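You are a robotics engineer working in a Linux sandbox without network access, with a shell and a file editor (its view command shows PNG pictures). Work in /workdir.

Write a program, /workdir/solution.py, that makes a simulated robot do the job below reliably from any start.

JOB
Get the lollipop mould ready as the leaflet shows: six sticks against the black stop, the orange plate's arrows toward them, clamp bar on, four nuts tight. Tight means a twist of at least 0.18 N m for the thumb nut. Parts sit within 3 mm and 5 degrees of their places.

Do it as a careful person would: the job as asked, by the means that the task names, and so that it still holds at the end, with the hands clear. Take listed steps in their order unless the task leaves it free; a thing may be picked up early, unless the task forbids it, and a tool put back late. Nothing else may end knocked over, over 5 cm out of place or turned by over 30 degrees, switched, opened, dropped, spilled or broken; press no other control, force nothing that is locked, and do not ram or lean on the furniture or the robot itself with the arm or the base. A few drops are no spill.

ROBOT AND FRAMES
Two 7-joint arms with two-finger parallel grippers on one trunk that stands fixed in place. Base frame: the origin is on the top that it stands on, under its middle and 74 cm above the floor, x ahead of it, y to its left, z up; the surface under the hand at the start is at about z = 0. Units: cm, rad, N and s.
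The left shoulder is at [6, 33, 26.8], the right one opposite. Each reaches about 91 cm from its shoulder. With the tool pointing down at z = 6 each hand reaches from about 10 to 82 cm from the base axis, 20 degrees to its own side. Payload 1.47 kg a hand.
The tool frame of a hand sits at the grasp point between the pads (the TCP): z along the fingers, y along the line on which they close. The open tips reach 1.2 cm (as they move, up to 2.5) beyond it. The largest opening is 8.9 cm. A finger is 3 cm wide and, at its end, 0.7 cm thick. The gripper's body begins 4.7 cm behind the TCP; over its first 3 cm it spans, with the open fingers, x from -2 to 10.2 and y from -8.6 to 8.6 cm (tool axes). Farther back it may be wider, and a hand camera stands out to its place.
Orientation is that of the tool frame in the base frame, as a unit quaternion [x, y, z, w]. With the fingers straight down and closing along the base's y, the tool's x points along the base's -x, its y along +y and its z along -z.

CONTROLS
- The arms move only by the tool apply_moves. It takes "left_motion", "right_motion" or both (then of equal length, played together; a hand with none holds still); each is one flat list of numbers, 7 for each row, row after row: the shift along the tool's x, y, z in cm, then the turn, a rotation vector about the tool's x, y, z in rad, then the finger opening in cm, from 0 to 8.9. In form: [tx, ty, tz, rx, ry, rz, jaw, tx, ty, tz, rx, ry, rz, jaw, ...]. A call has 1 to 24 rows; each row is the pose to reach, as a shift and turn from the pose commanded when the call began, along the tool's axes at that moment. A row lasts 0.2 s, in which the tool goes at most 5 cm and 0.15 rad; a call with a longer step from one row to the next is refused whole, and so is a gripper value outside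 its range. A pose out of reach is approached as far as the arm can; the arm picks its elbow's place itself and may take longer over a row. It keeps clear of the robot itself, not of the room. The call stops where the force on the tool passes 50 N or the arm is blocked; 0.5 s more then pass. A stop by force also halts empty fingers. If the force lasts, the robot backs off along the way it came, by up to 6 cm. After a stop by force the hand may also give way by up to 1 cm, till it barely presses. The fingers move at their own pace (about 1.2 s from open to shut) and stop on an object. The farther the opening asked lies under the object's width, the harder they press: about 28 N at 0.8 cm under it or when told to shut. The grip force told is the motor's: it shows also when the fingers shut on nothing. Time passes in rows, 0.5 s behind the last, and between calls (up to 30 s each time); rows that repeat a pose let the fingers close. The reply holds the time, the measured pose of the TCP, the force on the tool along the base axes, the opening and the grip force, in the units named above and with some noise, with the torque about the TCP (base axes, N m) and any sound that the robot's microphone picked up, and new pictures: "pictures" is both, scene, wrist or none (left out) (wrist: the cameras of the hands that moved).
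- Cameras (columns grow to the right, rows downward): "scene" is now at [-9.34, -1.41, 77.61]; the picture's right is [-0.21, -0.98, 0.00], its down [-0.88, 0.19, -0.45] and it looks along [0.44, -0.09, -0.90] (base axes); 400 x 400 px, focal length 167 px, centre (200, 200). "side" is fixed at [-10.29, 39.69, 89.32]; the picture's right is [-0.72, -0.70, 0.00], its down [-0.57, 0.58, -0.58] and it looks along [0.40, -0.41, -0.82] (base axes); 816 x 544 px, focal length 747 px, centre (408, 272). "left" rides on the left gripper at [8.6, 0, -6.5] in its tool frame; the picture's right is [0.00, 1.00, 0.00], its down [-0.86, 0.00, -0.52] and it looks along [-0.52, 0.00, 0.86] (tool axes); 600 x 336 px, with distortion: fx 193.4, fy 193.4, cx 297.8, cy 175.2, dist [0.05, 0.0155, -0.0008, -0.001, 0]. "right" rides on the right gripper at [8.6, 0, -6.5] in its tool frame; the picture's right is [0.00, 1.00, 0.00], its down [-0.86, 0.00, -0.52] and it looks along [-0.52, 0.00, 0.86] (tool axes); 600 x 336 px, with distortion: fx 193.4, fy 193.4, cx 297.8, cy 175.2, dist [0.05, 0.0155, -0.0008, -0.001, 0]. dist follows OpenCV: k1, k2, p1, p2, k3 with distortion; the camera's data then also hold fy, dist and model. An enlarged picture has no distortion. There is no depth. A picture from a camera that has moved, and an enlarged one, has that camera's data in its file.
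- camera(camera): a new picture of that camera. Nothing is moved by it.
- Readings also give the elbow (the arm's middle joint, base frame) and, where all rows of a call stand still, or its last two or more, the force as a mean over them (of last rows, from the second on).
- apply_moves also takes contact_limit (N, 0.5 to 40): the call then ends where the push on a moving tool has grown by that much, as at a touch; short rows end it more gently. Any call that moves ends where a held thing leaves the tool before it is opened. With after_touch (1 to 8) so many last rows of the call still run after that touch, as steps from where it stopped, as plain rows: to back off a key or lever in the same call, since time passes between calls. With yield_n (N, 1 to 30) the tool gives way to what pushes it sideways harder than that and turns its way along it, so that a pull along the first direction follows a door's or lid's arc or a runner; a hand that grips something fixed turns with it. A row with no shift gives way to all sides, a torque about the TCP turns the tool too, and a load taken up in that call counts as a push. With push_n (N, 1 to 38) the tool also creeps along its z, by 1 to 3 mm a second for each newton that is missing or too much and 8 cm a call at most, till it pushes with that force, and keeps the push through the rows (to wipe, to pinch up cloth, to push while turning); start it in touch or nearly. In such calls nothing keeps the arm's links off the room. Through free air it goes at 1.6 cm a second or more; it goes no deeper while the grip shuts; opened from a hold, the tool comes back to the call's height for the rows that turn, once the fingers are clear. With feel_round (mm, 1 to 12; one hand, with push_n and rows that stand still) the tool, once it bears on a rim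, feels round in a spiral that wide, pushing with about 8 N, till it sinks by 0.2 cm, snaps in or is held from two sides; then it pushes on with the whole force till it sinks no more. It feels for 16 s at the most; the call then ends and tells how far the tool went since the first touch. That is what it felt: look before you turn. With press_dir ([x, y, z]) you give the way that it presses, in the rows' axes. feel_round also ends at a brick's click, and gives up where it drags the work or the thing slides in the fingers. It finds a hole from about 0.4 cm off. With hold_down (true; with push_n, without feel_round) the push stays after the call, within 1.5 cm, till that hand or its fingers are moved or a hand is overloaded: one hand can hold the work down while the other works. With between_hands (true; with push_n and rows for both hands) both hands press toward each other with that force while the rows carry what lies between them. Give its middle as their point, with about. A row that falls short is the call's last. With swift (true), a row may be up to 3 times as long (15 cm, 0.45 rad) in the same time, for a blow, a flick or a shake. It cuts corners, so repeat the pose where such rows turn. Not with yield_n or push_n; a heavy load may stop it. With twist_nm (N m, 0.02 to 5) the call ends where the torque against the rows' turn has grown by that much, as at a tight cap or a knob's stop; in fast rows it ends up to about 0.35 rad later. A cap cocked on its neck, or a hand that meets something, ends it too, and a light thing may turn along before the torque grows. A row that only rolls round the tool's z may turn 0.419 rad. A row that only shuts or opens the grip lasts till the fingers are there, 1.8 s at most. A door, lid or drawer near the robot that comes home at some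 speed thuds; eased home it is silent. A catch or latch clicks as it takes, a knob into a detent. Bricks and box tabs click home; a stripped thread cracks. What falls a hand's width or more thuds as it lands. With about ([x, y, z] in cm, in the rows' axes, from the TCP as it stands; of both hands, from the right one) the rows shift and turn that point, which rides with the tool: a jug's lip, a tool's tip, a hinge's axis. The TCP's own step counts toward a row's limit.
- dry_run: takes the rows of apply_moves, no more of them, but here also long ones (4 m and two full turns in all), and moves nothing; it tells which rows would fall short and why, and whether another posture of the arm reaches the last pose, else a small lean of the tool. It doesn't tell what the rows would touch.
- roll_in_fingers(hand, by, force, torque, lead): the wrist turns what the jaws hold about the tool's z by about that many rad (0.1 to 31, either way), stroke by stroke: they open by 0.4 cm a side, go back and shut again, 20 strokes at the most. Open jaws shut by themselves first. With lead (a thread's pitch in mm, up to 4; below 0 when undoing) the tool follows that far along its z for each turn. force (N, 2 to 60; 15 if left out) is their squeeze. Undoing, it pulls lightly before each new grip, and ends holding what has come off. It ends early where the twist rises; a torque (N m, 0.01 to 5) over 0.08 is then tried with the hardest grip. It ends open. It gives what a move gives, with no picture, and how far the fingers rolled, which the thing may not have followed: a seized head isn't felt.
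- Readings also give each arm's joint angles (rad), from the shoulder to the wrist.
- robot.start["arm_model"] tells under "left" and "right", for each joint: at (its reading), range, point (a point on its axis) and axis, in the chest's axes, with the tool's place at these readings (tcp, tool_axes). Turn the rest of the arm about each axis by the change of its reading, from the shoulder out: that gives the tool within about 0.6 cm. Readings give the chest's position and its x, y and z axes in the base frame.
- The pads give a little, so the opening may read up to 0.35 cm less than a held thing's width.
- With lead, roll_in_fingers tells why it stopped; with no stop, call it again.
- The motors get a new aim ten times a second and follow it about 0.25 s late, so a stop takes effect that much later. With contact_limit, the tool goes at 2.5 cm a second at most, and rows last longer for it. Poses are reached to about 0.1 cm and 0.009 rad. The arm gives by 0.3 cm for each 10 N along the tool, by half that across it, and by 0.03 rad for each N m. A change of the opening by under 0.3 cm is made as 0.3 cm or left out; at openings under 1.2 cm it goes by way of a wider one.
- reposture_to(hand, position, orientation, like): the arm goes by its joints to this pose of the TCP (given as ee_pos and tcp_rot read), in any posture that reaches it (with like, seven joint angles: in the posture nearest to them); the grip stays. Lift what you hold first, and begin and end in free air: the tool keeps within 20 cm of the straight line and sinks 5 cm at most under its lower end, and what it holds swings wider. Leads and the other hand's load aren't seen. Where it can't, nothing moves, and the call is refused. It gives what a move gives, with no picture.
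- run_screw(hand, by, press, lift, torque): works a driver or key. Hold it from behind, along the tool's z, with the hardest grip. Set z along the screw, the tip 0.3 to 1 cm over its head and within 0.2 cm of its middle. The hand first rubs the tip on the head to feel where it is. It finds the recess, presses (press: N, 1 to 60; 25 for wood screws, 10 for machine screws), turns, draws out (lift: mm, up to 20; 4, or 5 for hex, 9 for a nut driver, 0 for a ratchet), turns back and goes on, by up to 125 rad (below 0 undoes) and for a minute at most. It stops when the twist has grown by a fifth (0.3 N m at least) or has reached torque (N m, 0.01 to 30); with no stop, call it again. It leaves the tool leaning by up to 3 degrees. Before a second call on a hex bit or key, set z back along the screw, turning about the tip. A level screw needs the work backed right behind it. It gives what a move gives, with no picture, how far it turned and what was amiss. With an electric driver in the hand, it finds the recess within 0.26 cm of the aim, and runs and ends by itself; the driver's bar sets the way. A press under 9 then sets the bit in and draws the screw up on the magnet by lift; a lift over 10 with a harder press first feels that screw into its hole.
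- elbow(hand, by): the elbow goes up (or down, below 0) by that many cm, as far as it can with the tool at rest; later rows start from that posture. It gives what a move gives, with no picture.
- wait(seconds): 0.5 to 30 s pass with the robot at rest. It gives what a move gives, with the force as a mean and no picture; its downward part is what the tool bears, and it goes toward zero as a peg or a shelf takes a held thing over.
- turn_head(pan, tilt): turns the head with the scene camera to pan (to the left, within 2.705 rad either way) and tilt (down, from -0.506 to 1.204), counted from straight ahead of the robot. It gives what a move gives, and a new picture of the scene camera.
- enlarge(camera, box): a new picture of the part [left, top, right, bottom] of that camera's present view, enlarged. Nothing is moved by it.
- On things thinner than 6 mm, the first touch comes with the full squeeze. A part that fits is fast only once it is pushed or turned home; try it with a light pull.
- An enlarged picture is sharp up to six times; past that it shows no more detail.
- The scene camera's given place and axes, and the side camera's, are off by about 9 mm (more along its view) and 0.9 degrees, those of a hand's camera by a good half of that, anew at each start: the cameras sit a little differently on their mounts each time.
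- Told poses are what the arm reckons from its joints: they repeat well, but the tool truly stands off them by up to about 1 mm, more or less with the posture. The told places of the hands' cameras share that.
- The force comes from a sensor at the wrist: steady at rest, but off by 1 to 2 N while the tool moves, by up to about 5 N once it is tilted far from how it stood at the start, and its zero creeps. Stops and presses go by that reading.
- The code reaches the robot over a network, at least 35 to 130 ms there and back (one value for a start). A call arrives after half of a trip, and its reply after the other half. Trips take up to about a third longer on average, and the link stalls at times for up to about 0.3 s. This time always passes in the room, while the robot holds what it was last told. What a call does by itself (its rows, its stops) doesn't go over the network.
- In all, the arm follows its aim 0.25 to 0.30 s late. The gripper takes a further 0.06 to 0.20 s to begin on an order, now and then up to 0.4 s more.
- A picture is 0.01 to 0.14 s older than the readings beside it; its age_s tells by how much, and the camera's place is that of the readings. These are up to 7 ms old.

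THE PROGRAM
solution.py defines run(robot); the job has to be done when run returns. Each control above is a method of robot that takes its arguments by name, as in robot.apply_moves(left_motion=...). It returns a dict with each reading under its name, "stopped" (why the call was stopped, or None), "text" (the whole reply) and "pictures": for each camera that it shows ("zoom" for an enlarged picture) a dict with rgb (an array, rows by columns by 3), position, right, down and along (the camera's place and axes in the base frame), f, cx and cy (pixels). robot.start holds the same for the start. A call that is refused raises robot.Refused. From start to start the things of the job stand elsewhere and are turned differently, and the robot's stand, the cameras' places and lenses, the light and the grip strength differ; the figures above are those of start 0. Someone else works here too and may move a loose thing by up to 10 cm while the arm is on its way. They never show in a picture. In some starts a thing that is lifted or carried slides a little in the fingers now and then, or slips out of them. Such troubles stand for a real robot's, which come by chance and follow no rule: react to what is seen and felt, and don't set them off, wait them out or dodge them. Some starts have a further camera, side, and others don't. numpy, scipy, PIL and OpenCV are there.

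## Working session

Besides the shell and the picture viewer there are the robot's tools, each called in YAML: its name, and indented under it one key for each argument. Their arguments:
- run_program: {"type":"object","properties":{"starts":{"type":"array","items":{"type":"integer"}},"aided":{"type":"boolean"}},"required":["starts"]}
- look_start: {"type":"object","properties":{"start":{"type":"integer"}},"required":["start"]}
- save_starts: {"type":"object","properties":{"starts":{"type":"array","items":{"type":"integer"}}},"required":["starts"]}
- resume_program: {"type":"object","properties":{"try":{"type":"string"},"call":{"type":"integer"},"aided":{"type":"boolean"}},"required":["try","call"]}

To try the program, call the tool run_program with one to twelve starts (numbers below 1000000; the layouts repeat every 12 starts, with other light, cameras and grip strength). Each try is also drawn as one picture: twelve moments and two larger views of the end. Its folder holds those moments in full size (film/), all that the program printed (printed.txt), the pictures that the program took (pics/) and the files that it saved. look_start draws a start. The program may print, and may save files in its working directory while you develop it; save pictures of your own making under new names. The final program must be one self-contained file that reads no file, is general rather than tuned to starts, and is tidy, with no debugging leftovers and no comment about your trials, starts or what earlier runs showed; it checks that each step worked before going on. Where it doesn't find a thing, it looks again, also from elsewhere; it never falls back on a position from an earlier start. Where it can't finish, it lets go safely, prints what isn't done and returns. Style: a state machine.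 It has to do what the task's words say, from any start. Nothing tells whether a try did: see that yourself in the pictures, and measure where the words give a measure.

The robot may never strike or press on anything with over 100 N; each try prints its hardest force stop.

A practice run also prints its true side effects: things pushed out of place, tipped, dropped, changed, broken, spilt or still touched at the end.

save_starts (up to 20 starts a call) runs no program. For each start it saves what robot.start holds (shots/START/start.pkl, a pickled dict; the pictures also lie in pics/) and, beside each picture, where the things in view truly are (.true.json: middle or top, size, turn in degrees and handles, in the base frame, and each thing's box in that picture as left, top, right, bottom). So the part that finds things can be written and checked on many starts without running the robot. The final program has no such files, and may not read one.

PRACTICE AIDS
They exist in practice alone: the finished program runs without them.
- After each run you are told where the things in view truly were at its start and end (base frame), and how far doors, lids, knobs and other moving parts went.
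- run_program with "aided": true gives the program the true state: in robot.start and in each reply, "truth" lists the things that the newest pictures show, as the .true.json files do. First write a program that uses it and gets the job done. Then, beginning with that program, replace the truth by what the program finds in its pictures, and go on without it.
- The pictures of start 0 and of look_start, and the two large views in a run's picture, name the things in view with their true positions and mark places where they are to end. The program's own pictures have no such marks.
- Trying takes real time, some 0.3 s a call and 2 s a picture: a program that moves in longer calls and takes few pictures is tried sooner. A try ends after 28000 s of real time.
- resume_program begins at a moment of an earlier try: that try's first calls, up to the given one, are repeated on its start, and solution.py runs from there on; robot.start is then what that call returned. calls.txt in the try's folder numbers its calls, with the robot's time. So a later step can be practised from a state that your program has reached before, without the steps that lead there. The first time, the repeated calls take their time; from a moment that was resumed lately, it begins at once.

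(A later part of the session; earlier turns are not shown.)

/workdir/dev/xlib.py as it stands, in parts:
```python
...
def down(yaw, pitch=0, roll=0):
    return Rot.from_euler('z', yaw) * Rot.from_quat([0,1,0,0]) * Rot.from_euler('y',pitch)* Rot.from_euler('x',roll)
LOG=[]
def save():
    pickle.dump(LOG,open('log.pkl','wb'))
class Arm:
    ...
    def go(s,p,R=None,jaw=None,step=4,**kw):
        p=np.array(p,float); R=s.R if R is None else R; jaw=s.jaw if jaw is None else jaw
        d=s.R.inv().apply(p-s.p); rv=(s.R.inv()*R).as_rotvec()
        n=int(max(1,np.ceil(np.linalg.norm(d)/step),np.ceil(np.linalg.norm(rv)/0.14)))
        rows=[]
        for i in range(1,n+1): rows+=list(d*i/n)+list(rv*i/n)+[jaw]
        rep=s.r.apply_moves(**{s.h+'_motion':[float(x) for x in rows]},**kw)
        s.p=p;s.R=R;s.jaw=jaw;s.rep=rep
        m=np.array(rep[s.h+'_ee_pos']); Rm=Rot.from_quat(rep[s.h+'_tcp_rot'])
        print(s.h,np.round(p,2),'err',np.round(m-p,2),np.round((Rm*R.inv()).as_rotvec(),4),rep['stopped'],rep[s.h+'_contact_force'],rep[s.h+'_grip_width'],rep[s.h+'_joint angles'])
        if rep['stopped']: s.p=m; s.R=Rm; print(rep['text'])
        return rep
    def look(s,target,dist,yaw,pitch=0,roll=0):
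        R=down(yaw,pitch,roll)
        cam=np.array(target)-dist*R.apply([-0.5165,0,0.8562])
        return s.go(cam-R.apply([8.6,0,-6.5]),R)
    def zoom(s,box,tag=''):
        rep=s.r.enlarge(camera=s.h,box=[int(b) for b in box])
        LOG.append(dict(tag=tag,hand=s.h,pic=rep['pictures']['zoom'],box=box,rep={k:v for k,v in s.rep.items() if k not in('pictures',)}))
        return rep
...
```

View /workdir/dev/m1.png

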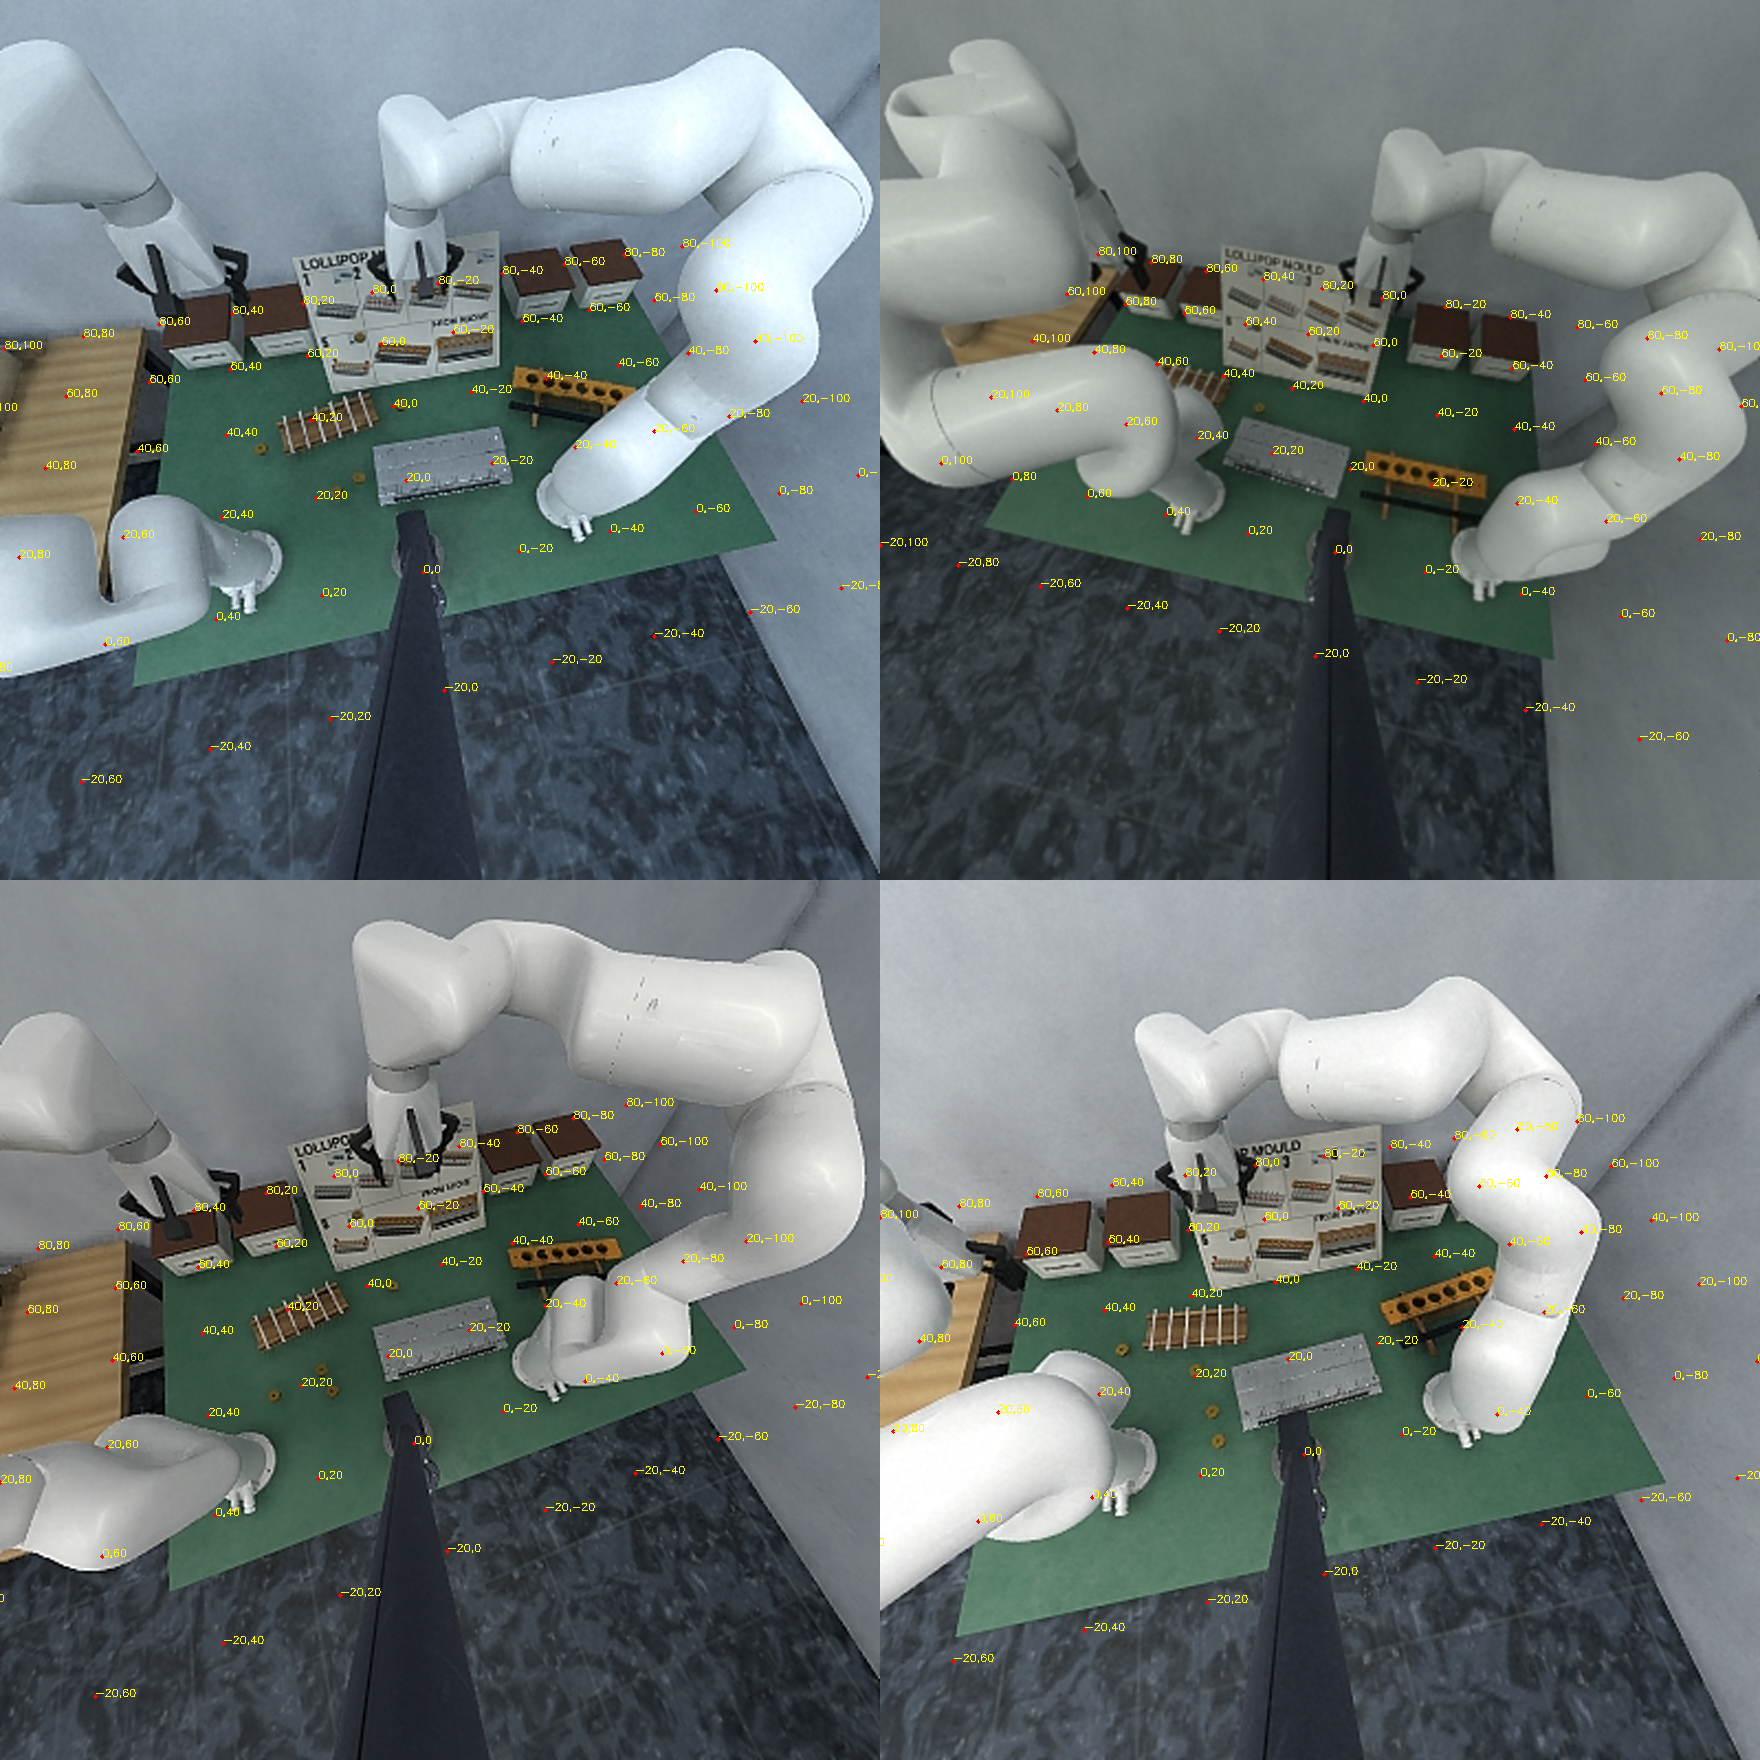

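```bash
cd /workdir && cat dev/xlib.py > solution.py; cat >> solution.py <<'E'
def dry(A,poses):
    rows=[]
    for p,R in poses:
        rows+=list(A.R.inv().apply(np.array(p,float)-A.p))+list((A.R.inv()*R).as_rotvec())+[A.jaw]
    try:
        rep=A.r.dry_run(**{A.h+'_motion':[float(x) for x in rows]})
        return rep['text'].replace(' hand would fall short','').replace('no clear posture reaches the last pose from here','NOPOST').replace('the arm would meet','meet').replace(' rad about the base axes','')
    except A.r.Refused as e: return 'REF'+str(e)
def path(A,y0,p,yaw,lean=0):
    out=[]
    for s in (0.33,0.66,1):
        out.append((A.p+(np.array([p[0],p[1],14])-A.p)*s,down(y0+(yaw-y0)*s,lean*s)))
    return out+[(p,down(yaw,lean))]
def run(robot):
    import time
    L=Arm(robot,'left'); R=Arm(robot,'right')
    L.go([42,58,28],down(0.6),4); R.go([30,0,16],down(-1.57),4)
    robot.turn_head(pan=1.2,tilt=0.8)
    robot.turn_head(pan=0,tilt=1.2)
    t=time.time()
    for p in [(12.7,24.6),(13,24),(14.8,25.9),(16.9,29.6),(16.7,35.5),(18.9,42.1),(19,48.4),(21.1,32.1),(17.6,28.1),(6,11.8),(6.6,14.8),(11.2,2),(10.5,8.7)]:
        for yaw in (0,-1.57,-2.4,-3.14,-3.9):
            print('R',p,yaw,dry(R,path(R,-1.57,[p[0],p[1],3],yaw)))
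    print(time.time()-t)
    for p in [(18.8,-39.8),(14,-18.9),(22,-18.9),(26.8,-40.6),(15.3,-13.3),(10.7,-11.1),(11.9,-4.3),(16.2,15.1)]:
        for yaw,lean in ((-1.57,0),(-1.57,0.5),(-1.57,-0.5),(-4.7,0),(-4.7,0.5),(-4.7,-0.5)):
            print('R',p,yaw,lean,dry(R,path(R,-1.57,[p[0],p[1],4],yaw,lean)))
    R.go([42,-58,28],down(-0.6),4);L.go([30,10,16],down(1.57),4)
    for p in [(18.8,-39.8),(19.5,-42.1),(14,-18.9),(22,-18.9),(22.9,-50.2),(14.8,-26.4),(10.2,-24.2)]:
        for yaw in (1.57,3.14,4.7):
            print('L',p,yaw,dry(L,path(L,1.57,[p[0],p[1],4],yaw)))
    for p in [(12.7,24.6),(16.7,35.5),(18.9,42.1),(19,48.4),(6,11.8),(6.6,14.8)]:
        a=np.arctan2(p[1]-33,p[0]-6)%(2*np.pi) if p[1]>33 else np.arctan2(p[1]-33,p[0]-6)
        for yaw,lean in ((a+np.pi,0),(a+np.pi,0.3),(a+np.pi,0.5),(a+np.pi,-0.3),(a+np.pi,-0.5)):
            print('L',p,round(yaw,2),lean,dry(L,path(L,1.57,[p[0],p[1],3],yaw,lean)))
E
```

```text
(no output)
```

run_program:
  starts: [0]

```text
start 0: the program ran to its end; ended at 25 s after 170 calls; force stops 0; side effects: none; picture: runs/005_start0/film.png
truly, at the start (base frame, cm): lollipop mould base middle [18.7, -8.5, 2.0], turned -91.0 degrees; lollipop stick middle [32.4, 24.1, 1.9], turned -80.0 degrees; lollipop stick middle [33.0, 20.5, 1.9], turned -80.0 degrees; lollipop stick middle [33.7, 17.0, 1.9], turned -80.0 degrees; lollipop stick middle [34.3, 13.5, 1.9], turned -80.0 degrees; lollipop stick middle [34.9, 9.9, 1.9], turned -80.0 degrees; lollipop stick middle [35.6, 6.4, 1.9], turned -80.0 degrees; mould top plate middle [31.6, -43.6, 1.9], turned -114.0 degrees; clamp bar middle [24.3, -40.3, 1.8], turned -114.0 degrees; thumb nut middle [30.4, 30.5, 0.8], turned -100.0 degrees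; thumb nut middle [16.9, 14.9, 0.8], turned -102.0 degrees; thumb nut middle [19.2, 9.8, 0.8], turned -81.0 degrees; thumb nut middle [35.3, -2.0, 0.8], turned -116.0 degrees; mould leaflet middle [52.0, -7.2, 13.3], turned -90.0 degrees; stick rest middle [34.0, 15.2, 1.1], turned -80.0 degrees; cocoa butter tub middle [63.5, 23.5, 4.8], turned -90.0 degrees
truly, at the end (base frame, cm): lollipop mould base middle [18.7, -8.5, 2.0], turned -91.0 degrees; lollipop stick middle [32.4, 24.1, 1.9], turned -80.0 degrees; lollipop stick middle [33.0, 20.5, 1.9], turned -80.0 degrees; lollipop stick middle [33.7, 17.0, 1.9], turned -80.0 degrees; lollipop stick middle [34.3, 13.5, 1.9], turned -80.0 degrees; lollipop stick middle [34.9, 9.9, 1.9], turned -80.0 degrees; lollipop stick middle [35.6, 6.4, 1.9], turned -80.0 degrees; mould top plate middle [31.6, -43.6, 1.9], turned -114.0 degrees; clamp bar middle [24.3, -40.3, 1.8], turned -114.0 degrees; thumb nut middle [30.4, 30.5, 0.8], turned -100.0 degrees; thumb nut middle [16.9, 14.9, 0.8], turned -102.0 degrees; thumb nut middle [19.2, 9.8, 0.8], turned -81.0 degrees; thumb nut middle [35.3, -2.0, 0.8], turned -116.0 degrees; stick rest middle [34.0, 15.2, 1.1], turned -80.0 degrees; mould leaflet middle [52.0, -7.2, 13.3], turned -90.0 degrees; milk powder tub middle [63.5, -62.0, 4.8], turned -90.0 degrees
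oes with the tool turned by [-0.122, 0.506, 0.0])
L (16.7, 35.5) 3.37 0.5 left: row 2, 3, 4 (row 2: joint 2, 4 at its end (1 is at the shoulder); short by 2.8 cm and 0.175 rad; NOPOST)
L (16.7, 35.5) 3.37 -0.3 every row is in reach
L (16.7, 35.5) 3.37 -0.5 every row is in reach
L (18.9, 42.1) 3.76 0 left: row 4 (row 4: joint 2, 4 at its end (1 is at the shoulder); short by 3.8 cm and 0.0 rad; another posture of the arm reaches the last pose)
L (18.9, 42.1) 3.76 0.3 left: row 3, 4 (row 3: joint 2, 4 at its end (1 is at the shoulder); short by 9.7 cm and 0.628 rad; NOPOST; it does with the tool turned by [-0.244, 0.052, -0.052])
L (18.9, 42.1) 3.76 0.5 left: row 2, 3, 4 (row 2: joint 2, 4 at its end (1 is at the shoulder); short by 3.4 cm and 0.209 rad; NOPOST; it does with the tool turned by [-0.384, -0.262, -0.244])
L (18.9, 42.1) 3.76 -0.3 every row is in reach
L (18.9, 42.1) 3.76 -0.5 every row is in reach
L (19, 48.4) 4.01 0 every row is in reach
L (19, 48.4) 4.01 0.3 left: row 3, 4 (row 3: joint 2, 4 at its end (1 is at the shoulder); short by 9.1 cm and 0.559 rad; another posture of the arm reaches the last pose)
L (19, 48.4) 4.01 0.5 left: row 2, 3, 4 (row 2: joint 2, 4 at its end (1 is at the shoulder); short by 4.5 cm and 0.279 rad; NOPOST; it does with the tool turned by [-0.244, 0.0, -0.087])
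L (19, 48.4) 4.01 -0.3 every row is in reach
L (19, 48.4) 4.01 -0.5 every row is in reach
L (6, 11.8) 1.57 0 every row is in reach
L (6, 11.8) 1.57 0.3 left: row 4 (row 4: joint 2, 4 at its end (1 is at the shoulder); short by 9.9 cm and 0.0 rad; another posture of the arm reaches the last pose)
L (6, 11.8) 1.57 0.5 left: row 3, 4 (row 3: joint 2, 4 at its end (1 is at the shoulder); short by 5.7 cm and 0.122 rad; NOPOST; it does with the tool turned by [0.0, 0.227, -0.122])
L (6, 11.8) 1.57 -0.3 every row is in reach
L (6, 11.8) 1.57 -0.5 left: row 4 (row 4: meet the robot's body; short by 0.9 cm and 0.0 rad; NOPOST; it does with the tool turned by [-0.262, 0.0, 0.0])
L (6.6, 14.8) 1.6 0 every row is in reach
L (6.6, 14.8) 1.6 0.3 left: row 3, 4 (row 3: joint 2, 4 at its end (1 is at the shoulder); short by 2.5 cm and 0.035 rad; NOPOST; it does with the tool turned by [0.0, -0.244, 0.07])
L (6.6, 14.8) 1.6 0.5 left: row 3, 4 (row 3: joint 2, 4 at its end (1 is at the shoulder); short by 7.1 cm and 0.157 rad; NOPOST; it does with the tool turned by [0.262, 0.017, 0.0])
L (6.6, 14.8) 1.6 -0.3 every row is in reach
L (6.6, 14.8) 1.6 -0.5 every row is in reach
```

```bash
cd /workdir && cat runs/005_start0/printed.txt | cut -c1-230
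```

```text
left [42. 58. 28.] err [-0.03  0.06  0.02] [-0.0025  0.0013  0.003 ] None [0.0, 0.2, 0.4] 3.99 [1.045, -0.833, -1.208, 1.974, -0.763, 1.55, -2.531]
right [30.  0. 16.] err [-0.03  0.02 -0.02] [-0.0042  0.0014 -0.0022] None [0.2, 0.2, -0.1] 4.03 [0.564, -0.12, 0.372, 2.372, 0.056, 0.887, -0.67]
R (12.7, 24.6) 0 right: row 3, 4 (row 3: meet the other arm; short by 1.4 cm and 0.07 rad; NOPOST)
R (12.7, 24.6) -1.57 right: row 3, 4 (row 3: meet the other arm; short by 2.6 cm and 0.0 rad; NOPOST; it does with the tool turned by [0.0, 0.524, 0.0])
R (12.7, 24.6) -2.4 right: row 3, 4 (row 3: meet the other arm; short by 3.3 cm and 0.087 rad; NOPOST)
R (12.7, 24.6) -3.14 right: row 3, 4 (row 3: meet the other arm; short by 1.5 cm and 0.07 rad; NOPOST)
R (12.7, 24.6) -3.9 right: row 3, 4 (row 3: meet the other arm; short by 2.1 cm and 0.175 rad; NOPOST; it does with the tool turned by [0.175, 0.192, 0.0])
R (13, 24) 0 right: row 3, 4 (row 3: meet the other arm; short by 0.7 cm and 0.035 rad; NOPOST; it does with the tool turned by [0.0, 0.524, 0.0])
R (13, 24) -1.57 right: row 3, 4 (row 3: meet the other arm; short by 1.9 cm and 0.0 rad; NOPOST; it does with the tool turned by [0.0, 0.262, 0.0])
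R (13, 24) -2.4 right: row 3, 4 (row 3: meet the other arm; short by 2.6 cm and 0.07 rad; NOPOST)
R (13, 24) -3.14 right: row 3, 4 (row 3: meet the other arm; short by 0.5 cm and 0.035 rad; NOPOST; it does with the tool turned by [0.524, 0.0, 0.0])
R (13, 24) -3.9 right: row 3, 4 (row 3: meet the other arm; short by 1.5 cm and 0.122 rad; NOPOST; it does with the tool turned by [0.0, 0.262, 0.0])
R (14.8, 25.9) 0 right: row 3, 4 (row 3: meet the other arm; short by 1.9 cm and 0.105 rad; NOPOST; it does with the tool turned by [0.0, 0.524, 0.0])
R (14.8, 25.9) -1.57 right: row 3, 4 (row 3: meet the other arm; short by 0.9 cm and 0.0 rad; NOPOST; it does with the tool turned by [0.0, 0.524, 0.0])
R (14.8, 25.9) -2.4 right: row 3, 4 (row 3: meet the other arm; short by 3.0 cm and 0.087 rad; NOPOST)
R (14.8, 25.9) -3.14 right: row 3, 4 (row 3: meet the other arm; short by 0.5 cm and 0.035 rad; NOPOST; it does with the tool turned by [0.0, 0.262, 0.0])
R (14.8, 25.9) -3.9 right: row 3, 4 (row 3: meet the other arm; short by 2.0 cm and 0.157 rad; NOPOST; it does with the tool turned by [0.0, 0.262, 0.0])
R (16.9, 29.6) 0 right: row 3, 4 (row 3: meet the other arm; short by 6.3 cm and 0.297 rad; NOPOST; it does with the tool turned by [0.367, 0.367, 0.0])
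R (16.9, 29.6) -1.57 right: row 3, 4 (row 3: meet the other arm; short by 2.5 cm and 0.0 rad; NOPOST)
R (16.9, 29.6) -2.4 right: row 3, 4 (row 3: meet the other arm; short by 3.1 cm and 0.07 rad; NOPOST)
R (16.9, 29.6) -3.14 right: row 3, 4 (row 3: meet the other arm; short by 2.3 cm and 0.105 rad; NOPOST; it does with the tool turned by [0.0, 0.262, 0.0])
R (16.9, 29.6) -3.9 right: row 3, 4 (row 3: meet the other arm; short by 2.6 cm and 0.192 rad; NOPOST; it does with the tool turned by [0.0, 0.262, 0.0])
R (16.7, 35.5) 0 right: row 3, 4 (row 3: meet the other arm; short by 12.1 cm and 0.506 rad; NOPOST)
R (16.7, 35.5) -1.57 right: row 3, 4 (row 3: meet the other arm; short by 7.0 cm and 0.0 rad; NOPOST)
R (16.7, 35.5) -2.4 right: row 3, 4 (row 3: meet the other arm; short by 4.3 cm and 0.087 rad; NOPOST; it does with the tool turned by [0.384, 0.349, 0.0])
R (16.7, 35.5) -3.14 right: row 3, 4 (row 3: meet the other arm; short by 6.2 cm and 0.262 rad; NOPOST; it does with the tool turned by [0.367, 0.367, 0.0])
R (16.7, 35.5) -3.9 right: row 3, 4 (row 3: meet the other arm; short by 6.5 cm and 0.401 rad; NOPOST)
R (18.9, 42.1) 0 right: row 3, 4 (row 3: meet the other arm; short by 14.4 cm and 0.524 rad; NOPOST)
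R (18.9, 42.1) -1.57 right: row 3, 4 (row 3: the arm is stretched; short by 5.4 cm and 0.0 rad; NOPOST; it does with the tool turned by [0.524, 0.0, 0.0])
R (18.9, 42.1) -2.4 right: row 3, 4 (row 3: the arm is stretched; short by 5.3 cm and 0.087 rad; NOPOST)
R (18.9, 42.1) -3.14 right: row 3, 4 (row 3: the arm is stretched; short by 5.3 cm and 0.192 rad; NOPOST; it does with the tool turned by [0.524, 0.0, 0.0])
R (18.9, 42.1) -3.9 right: row 3, 4 (row 3: the arm is stretched; short by 5.3 cm and 0.279 rad; NOPOST)
R (19, 48.4) 0 right: row 3, 4 (row 3: the arm is stretched; short by 12.2 cm and 0.384 rad; NOPOST)
R (19, 48.4) -1.57 right: row 3, 4 (row 3: the arm is stretched; short by 12.2 cm and 0.0 rad; NOPOST)
R (19, 48.4) -2.4 right: row 3, 4 (row 3: the arm is stretched; short by 12.1 cm and 0.192 rad; NOPOST)
R (19, 48.4) -3.14 right: row 3, 4 (row 3: the arm is stretched; short by 12.1 cm and 0.367 rad; NOPOST)
R (19, 48.4) -3.9 right: row 3, 4 (row 3: the arm is stretched; short by 12.1 cm and 0.559 rad; NOPOST)
R (21.1, 32.1) 0 right: row 3, 4 (row 3: meet the other arm; short by 4.6 cm and 0.227 rad; NOPOST; it does with the tool turned by [0.367, 0.367, 0.0])
R (21.1, 32.1) -1.57 right: row 4 (row 4: meet the robot's body; short by 1.7 cm and 0.0 rad; NOPOST; it does with the tool turned by [0.192, 0.192, 0.0])
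R (21.1, 32.1) -2.4 every row is in reach
R (21.1, 32.1) -3.14 every row is in reach
R (21.1, 32.1) -3.9 every row is in reach
R (17.6, 28.1) 0 right: row 3, 4 (row 3: meet the other arm; short by 4.3 cm and 0.227 rad; NOPOST; it does with the tool turned by [0.0, 0.524, 0.0])
R (17.6, 28.1) -1.57 right: row 3, 4 (row 3: meet the other arm; short by 0.9 cm and 0.0 rad; NOPOST; it does with the tool turned by [0.0, 0.524, 0.0])
R (17.6, 28.1) -2.4 right: row 3, 4 (row 3: meet the other arm; short by 1.0 cm and 0.035 rad; NOPOST; it does with the tool turned by [0.384, 0.349, 0.0])
R (17.6, 28.1) -3.14 right: row 3, 4 (row 3: meet the other arm; short by 0.8 cm and 0.035 rad; NOPOST; it does with the tool turned by [0.262, 0.0, 0.0])
R (17.6, 28.1) -3.9 right: row 3, 4 (row 3: meet the other arm; short by 1.2 cm and 0.087 rad; NOPOST; it does with the tool turned by [-0.192, 0.175, 0.0])
R (6, 11.8) 0 every row is in reach
R (6, 11.8) -1.57 every row is in reach
R (6, 11.8) -2.4 every row is in reach
R (6, 11.8) -3.14 every row is in reach
R (6, 11.8) -3.9 every row is in reach
R (6.6, 14.8) 0 every row is in reach
R (6.6, 14.8) -1.57 every row is in reach
R (6.6, 14.8) -2.4 every row is in reach
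R (6.6, 14.8) -3.14 every row is in reach
R (6.6, 14.8) -3.9 every row is in reach
R (11.2, 2) 0 right: row 4 (row 4: meet the robot's body; short by 4.0 cm and 0.0 rad; NOPOST; it does with the tool turned by [-0.262, 0.0, 0.0])
R (11.2, 2) -1.57 every row is in reach
R (11.2, 2) -2.4 every row is in reach
R (11.2, 2) -3.14 every row is in reach
R (11.2, 2) -3.9 every row is in reach
R (10.5, 8.7) 0 every row is in reach
R (10.5, 8.7) -1.57 every row is in reach
R (10.5, 8.7) -2.4 every row is in reach
R (10.5, 8.7) -3.14 every row is in reach
R (10.5, 8.7) -3.9 every row is in reach
39.331910848617554
R (18.8, -39.8) -1.57 0 right: row 4 (row 4: joint 2, 4 at its end (1 is at the shoulder); short by 5.1 cm and 0.0 rad; another posture of the arm reaches the last pose)
R (18.8, -39.8) -1.57 0.5 every row is in reach
R (18.8, -39.8) -1.57 -0.5 right: row 3, 4 (row 3: meet the robot's body; short by 0.4 cm and 0.0 rad; NOPOST; it does with the tool turned by [0.0, 0.227, -0.122])
R (18.8, -39.8) -4.7 0 right: row 4 (row 4: joint 2, 4 at its end (1 is at the shoulder); short by 5.1 cm and 0.0 rad; another posture of the arm reaches the last pose)
R (18.8, -39.8) -4.7 0.5 right: row 4 (row 4: meet the robot's body; short by 8.9 cm and 0.0 rad; NOPOST; it does with the tool turned by [0.0, 0.227, -0.122])
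R (18.8, -39.8) -4.7 -0.5 every row is in reach
R (14, -18.9) -1.57 0 right: row 4 (row 4: joint 2, 4 at its end (1 is at the shoulder); short by 2.1 cm and 0.0 rad; another posture of the arm reaches the last pose)
R (14, -18.9) -1.57 0.5 right: row 3, 4 (row 3: joint 2, 4 at its end (1 is at the shoulder); short by 5.0 cm and 0.105 rad; NOPOST; it does with the tool turned by [0.0, 0.227, 0.122])
R (14, -18.9) -1.57 -0.5 every row is in reach
R (14, -18.9) -4.7 0 right: row 4 (row 4: joint 4, 7 at its end (1 is at the shoulder); short by 6.8 cm and 0.0 rad; another posture of the arm reaches the last pose)
R (14, -18.9) -4.7 0.5 every row is in reach
R (14, -18.9) -4.7 -0.5 right: row 3, 4 (row 3: meet the robot's body; short by 3.7 cm and 0.489 rad; NOPOST; it does with the tool turned by [-0.192, 0.157, 0.087])
R (22, -18.9) -1.57 0 every row is in reach
R (22, -18.9) -1.57 0.5 right: row 4 (row 4: joint 2, 4 at its end (1 is at the shoulder); short by 7.5 cm and 0.0 rad; another posture of the arm reaches the last pose)
R (22, -18.9) -1.57 -0.5 every row is in reach
R (22, -18.9) -4.7 0 every row is in reach
R (22, -18.9) -4.7 0.5 every row is in reach
R (22, -18.9) -4.7 -0.5 right: row 4 (row 4: joint 2, 4 at its end (1 is at the shoulder); short by 7.0 cm and 0.0 rad; another posture of the arm reaches the last pose)
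R (26.8, -40.6) -1.57 0 every row is in reach
R (26.8, -40.6) -1.57 0.5 every row is in reach
R (26.8, -40.6) -1.57 -0.5 every row is in reach
R (26.8, -40.6) -4.7 0 every row is in reach
R (26.8, -40.6) -4.7 0.5 every row is in reach
R (26.8, -40.6) -4.7 -0.5 every row is in reach
R (15.3, -13.3) -1.57 0 every row is in reach
R (15.3, -13.3) -1.57 0.5 right: row 3, 4 (row 3: joint 2, 4 at its end (1 is at the shoulder); short by 1.9 cm and 0.052 rad; another posture of the arm reaches the last pose)
R (15.3, -13.3) -1.57 -0.5 every row is in reach
R (15.3, -13.3) -4.7 0 every row is in reach
R (15.3, -13.3) -4.7 0.5 every row is in reach
R (15.3, -13.3) -4.7 -0.5 right: row 3, 4 (row 3: joint 2, 4 at its end (1 is at the shoulder); short by 1.2 cm and 0.175 rad; another posture of the arm reaches the last pose)
R (10.7, -11.1) -1.57 0 every row is in reach
R (10.7, -11.1) -1.57 0.5 right: row 3, 4 (row 3: joint 2, 4 at its end (1 is at the shoulder); short by 2.7 cm and 0.052 rad; NOPOST; it does with the tool turned by [0.0, 0.227, 0.122])
R (10.7, -11.1) -1.57 -0.5 every row is in reach
R (10.7, -11.1) -4.7 0 every row is in reach
R (10.7, -11.1) -4.7 0.5 every row is in reach
R (10.7, -11.1) -4.7 -0.5 right: row 3, 4 (row 3: joint 4, 7 at its end (1 is at the shoulder); short by 2.0 cm and 0.297 rad; NOPOST; it does with the tool turned by [-0.262, 0.0, 0.0])
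R (11.9, -4.3) -1.57 0 every row is in reach
R (11.9, -4.3) -1.57 0.5 every row is in reach
R (11.9, -4.3) -1.57 -0.5 every row is in reach
R (11.9, -4.3) -4.7 0 every row is in reach
R (11.9, -4.3) -4.7 0.5 every row is in reach
R (11.9, -4.3) -4.7 -0.5 right: row 3, 4 (row 3: meet the robot's body; short by 0.3 cm and 0.052 rad; another posture of the arm reaches the last pose)
R (16.2, 15.1) -1.57 0 every row is in reach
R (16.2, 15.1) -1.57 0.5 every row is in reach
R (16.2, 15.1) -1.57 -0.5 every row is in reach
R (16.2, 15.1) -4.7 0 every row is in reach
R (16.2, 15.1) -4.7 0.5 every row is in reach
R (16.2, 15.1) -4.7 -0.5 every row is in reach
right [ 42. -58.  28.] err [ 0.05 -0.02  0.05] [-0.0007  0.0044 -0.003 ] None [0.0, 0.3, 0.0] 4.03 [0.361, -0.213, -0.888, 2.026, -0.176, 1.258, -3.0]
left [30. 10. 16.] err [-0.02  0.05  0.01] [-0.0028  0.0057 -0.002 ] None [-0.2, -0.1, -0.1] 3.99 [1.11, -0.403, -0.344, 2.62, -0.161, 0.911, -0.681]
L (18.8, -39.8) 1.57 left: row 3, 4 (row 3: the arm is stretched; short by 2.7 cm and 0.0 rad; NOPOST; it does with the tool turned by [-0.367, 0.367, 0.0])
L (18.8, -39.8) 3.14 left: row 3, 4 (row 3: the arm is stretched; short by 2.7 cm and 0.087 rad; NOPOST; it does with the tool turned by [-0.262, 0.0, 0.0])
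L (18.8, -39.8) 4.7 left: row 3, 4 (row 3: the arm is stretched; short by 2.8 cm and 0.175 rad; NOPOST; it does with the tool turned by [-0.367, 0.367, 0.0])
L (19.5, -42.1) 1.57 left: row 3, 4 (row 3: the arm is stretched; short by 5.3 cm and 0.0 rad; NOPOST; it does with the tool turned by [-0.524, 0.0, 0.0])
L (19.5, -42.1) 3.14 left: row 3, 4 (row 3: the arm is stretched; short by 5.3 cm and 0.157 rad; NOPOST; it does with the tool turned by [-0.524, 0.0, 0.0])
L (19.5, -42.1) 4.7 left: row 3, 4 (row 3: the arm is stretched; short by 5.3 cm and 0.297 rad; NOPOST; it does with the tool turned by [-0.524, 0.0, 0.0])
L (14, -18.9) 1.57 every row is in reach
L (14, -18.9) 3.14 every row is in reach
L (14, -18.9) 4.7 every row is in reach
L (22, -18.9) 1.57 every row is in reach
L (22, -18.9) 3.14 every row is in reach
L (22, -18.9) 4.7 every row is in reach
L (22.9, -50.2) 1.57 left: row 3, 4 (row 3: the arm is stretched; short by 14.4 cm and 0.0 rad; NOPOST)
L (22.9, -50.2) 3.14 left: row 3, 4 (row 3: the arm is stretched; short by 14.4 cm and 0.367 rad; NOPOST)
L (22.9, -50.2) 4.7 left: row 3, 4 (row 3: the arm is stretched; short by 14.4 cm and 0.733 rad; NOPOST)
L (14.8, -26.4) 1.57 left: row 3, 4 (row 3: meet the other arm; short by 1.0 cm and 0.0 rad; NOPOST)
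L (14.8, -26.4) 3.14 left: row 3, 4 (row 3: meet the other arm; short by 2.1 cm and 0.087 rad; NOPOST; it does with the tool turned by [-0.262, 0.0, 0.0])
L (14.8, -26.4) 4.7 left: row 3, 4 (row 3: meet the other arm; short by 0.8 cm and 0.07 rad; NOPOST)
L (10.2, -24.2) 1.57 left: row 3, 4 (row 3: meet the other arm; short by 5.2 cm and 0.0 rad; NOPOST)
L (10.2, -24.2) 3.14 left: row 3, 4 (row 3: meet the other arm; short by 4.1 cm and 0.175 rad; NOPOST)
L (10.2, -24.2) 4.7 left: row 3, 4 (row 3: meet the other arm; short by 4.8 cm and 0.384 rad; NOPOST; it does with the tool turned by [-0.262, 0.0, 0.0])
L (12.7, 24.6) 2.24 0 left: row 3, 4 (row 3: meet the robot's body; short by 2.2 cm and 0.07 rad; NOPOST; it does with the tool turned by [0.035, 0.262, 0.0])
L (12.7, 24.6) 2.24 0.3 left: row 3, 4 (row 3: joint 2, 4 at its end (1 is at the shoulder); short by 6.0 cm and 0.192 rad; NOPOST)
L (12.7, 24.6) 2.24 0.5 left: row 2, 3, 4 (row 2: joint 2, 4 at its end (1 is at the shoulder); short by 1.0 cm and 0.035 rad; NOPOST)
L (12.7, 24.6) 2.24 -0.3 every row is in reach
L (12.7, 24.6) 2.24 -0.5 every row is in reach
L (16.7, 35.5) 3.37 0 left: row 3, 4 (row 3: meet the robot's body; short by 4.8 cm and 0.297 rad; NOPOST; it does with the tool turned by [-0.052, 0.262, 0.0])
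L (16.7, 35.5) 3.37 0.3 left: row 3, 4 (row 3: joint 2, 4 at its end (1 is at the shoulder); short by 8.9 cm and 0.559 rad; NOPOST; it does with the tool turned by [-0.122, 0.506, 0.0])
L (16.7, 35.5) 3.37 0.5 left: row 2, 3, 4 (row 2: joint 2, 4 at its end (1 is at the shoulder); short by 2.8 cm and 0.175 rad; NOPOST)
L (16.7, 35.5) 3.37 -0.3 every row is in reach
L (16.7, 35.5) 3.37 -0.5 every row is in reach
L (18.9, 42.1) 3.76 0 left: row 4 (row 4: joint 2, 4 at its end (1 is at the shoulder); short by 3.8 cm and 0.0 rad; another posture of the arm reaches the last pose)
L (18.9, 42.1) 3.76 0.3 left: row 3, 4 (row 3: joint 2, 4 at its end (1 is at the shoulder); short by 9.7 cm and 0.628 rad; NOPOST; it does with the tool turned by [-0.244, 0.052, -0.052])
L (18.9, 42.1) 3.76 0.5 left: row 2, 3, 4 (row 2: joint 2, 4 at its end (1 is at the shoulder); short by 3.4 cm and 0.209 rad; NOPOST; it does with the tool turned by [-0.384, -0.262, -0.244])
L (18.9, 42.1) 3.76 -0.3 every row is in reach
L (18.9, 42.1) 3.76 -0.5 every row is in reach
L (19, 48.4) 4.01 0 every row is in reach
L (19, 48.4) 4.01 0.3 left: row 3, 4 (row 3: joint 2, 4 at its end (1 is at the shoulder); short by 9.1 cm and 0.559 rad; another posture of the arm reaches the last pose)
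L (19, 48.4) 4.01 0.5 left: row 2, 3, 4 (row 2: joint 2, 4 at its end (1 is at the shoulder); short by 4.5 cm and 0.279 rad; NOPOST; it does with the tool turned by [-0.244, 0.0, -0.087])
L (19, 48.4) 4.01 -0.3 every row is in reach
L (19, 48.4) 4.01 -0.5 every row is in reach
L (6, 11.8) 1.57 0 every row is in reach
L (6, 11.8) 1.57 0.3 left: row 4 (row 4: joint 2, 4 at its end (1 is at the shoulder); short by 9.9 cm and 0.0 rad; another posture of the arm reaches the last pose)
L (6, 11.8) 1.57 0.5 left: row 3, 4 (row 3: joint 2, 4 at its end (1 is at the shoulder); short by 5.7 cm and 0.122 rad; NOPOST; it does with the tool turned by [0.0, 0.227, -0.122])
L (6, 11.8) 1.57 -0.3 every row is in reach
L (6, 11.8) 1.57 -0.5 left: row 4 (row 4: meet the robot's body; short by 0.9 cm and 0.0 rad; NOPOST; it does with the tool turned by [-0.262, 0.0, 0.0])
L (6.6, 14.8) 1.6 0 every row is in reach
L (6.6, 14.8) 1.6 0.3 left: row 3, 4 (row 3: joint 2, 4 at its end (1 is at the shoulder); short by 2.5 cm and 0.035 rad; NOPOST; it does with the tool turned by [0.0, -0.244, 0.07])
L (6.6, 14.8) 1.6 0.5 left: row 3, 4 (row 3: joint 2, 4 at its end (1 is at the shoulder); short by 7.1 cm and 0.157 rad; NOPOST; it does with the tool turned by [0.262, 0.017, 0.0])
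L (6.6, 14.8) 1.6 -0.3 every row is in reach
L (6.6, 14.8) 1.6 -0.5 every row is in reach
```

```bash
cd /workdir && python3 - <<'E'
s=open('dev/xlib.py').read()
s=s.replace("if rep['stopped']: s.p=m; s.R=Rm; print(rep['text'])","if rep['stopped'] or np.linalg.norm(m-p)>0.3 or (Rm*R.inv()).magnitude()>0.02: s.p=m; s.R=Rm; print('SHORT',rep['text'].split('head pan')[-1])")
open('dev/xlib.py','w').write(s)
E
cat dev/xlib.py > solution.py; cat >> solution.py <<'E'
def run(robot):
    import time; t0=time.time()
    L=Arm(robot,'left'); R=Arm(robot,'right')
    T=[t for t in robot.start['truth'] if 'base' in t['name']][0]
    c=np.array(T['centre']);my=np.radians(T['yaw']+90)
    LOG.append(dict(tag='truth',truth=robot.start['truth']))
    def scene(box):
        rep=robot.enlarge(camera='scene',box=box); LOG.append(dict(tag='scene',hand='scene',pic=rep['pictures']['zoom'],box=box))
    for A in (L,R): A.go([A.p[0],A.p[1],33]); 
    L.go([30,58,30],down(0.8)); R.go([30,-58,30],down(-0.8))
    robot.turn_head(pan=0,tilt=1.1)
    scene([70,120,210,260]);scene([190,120,330,260])
    for A,sg in ((L,1),(R,-1)):
        A.go([36,sg*36,28],down(0,0.4)); A.zoom([100,40,500,264],'survey')
        A.go([35,sg*6,28],down(0,0.4)); A.zoom([100,40,500,264],'survey')
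        A.zoom([165,168,435,320],'fingers')
        for yaw,pitch,dist,off in [(0,0.2,22,0),(0,0,17,6),(0.8,0,20,0),(1.57,0.1,22,-3),(2.4,0,19,-6),(3.14,0.1,22,0),(3.14,-0.2,18,-6),(3.14,0,18,6)]:
            tgt=c+[1,off*sg,0]
            if tgt[1]*sg>11: tgt[1]=11*sg
            A.look(tgt,dist,my+sg*yaw,pitch)
            A.zoom([100,63,500,287],'base')
        A.go([30,sg*8,24],down(sg*1.57))
        A.go([30,sg*58,30],down(sg*0.8))
    save(); print(time.time()-t0)
E
```

```text
(no output)
```

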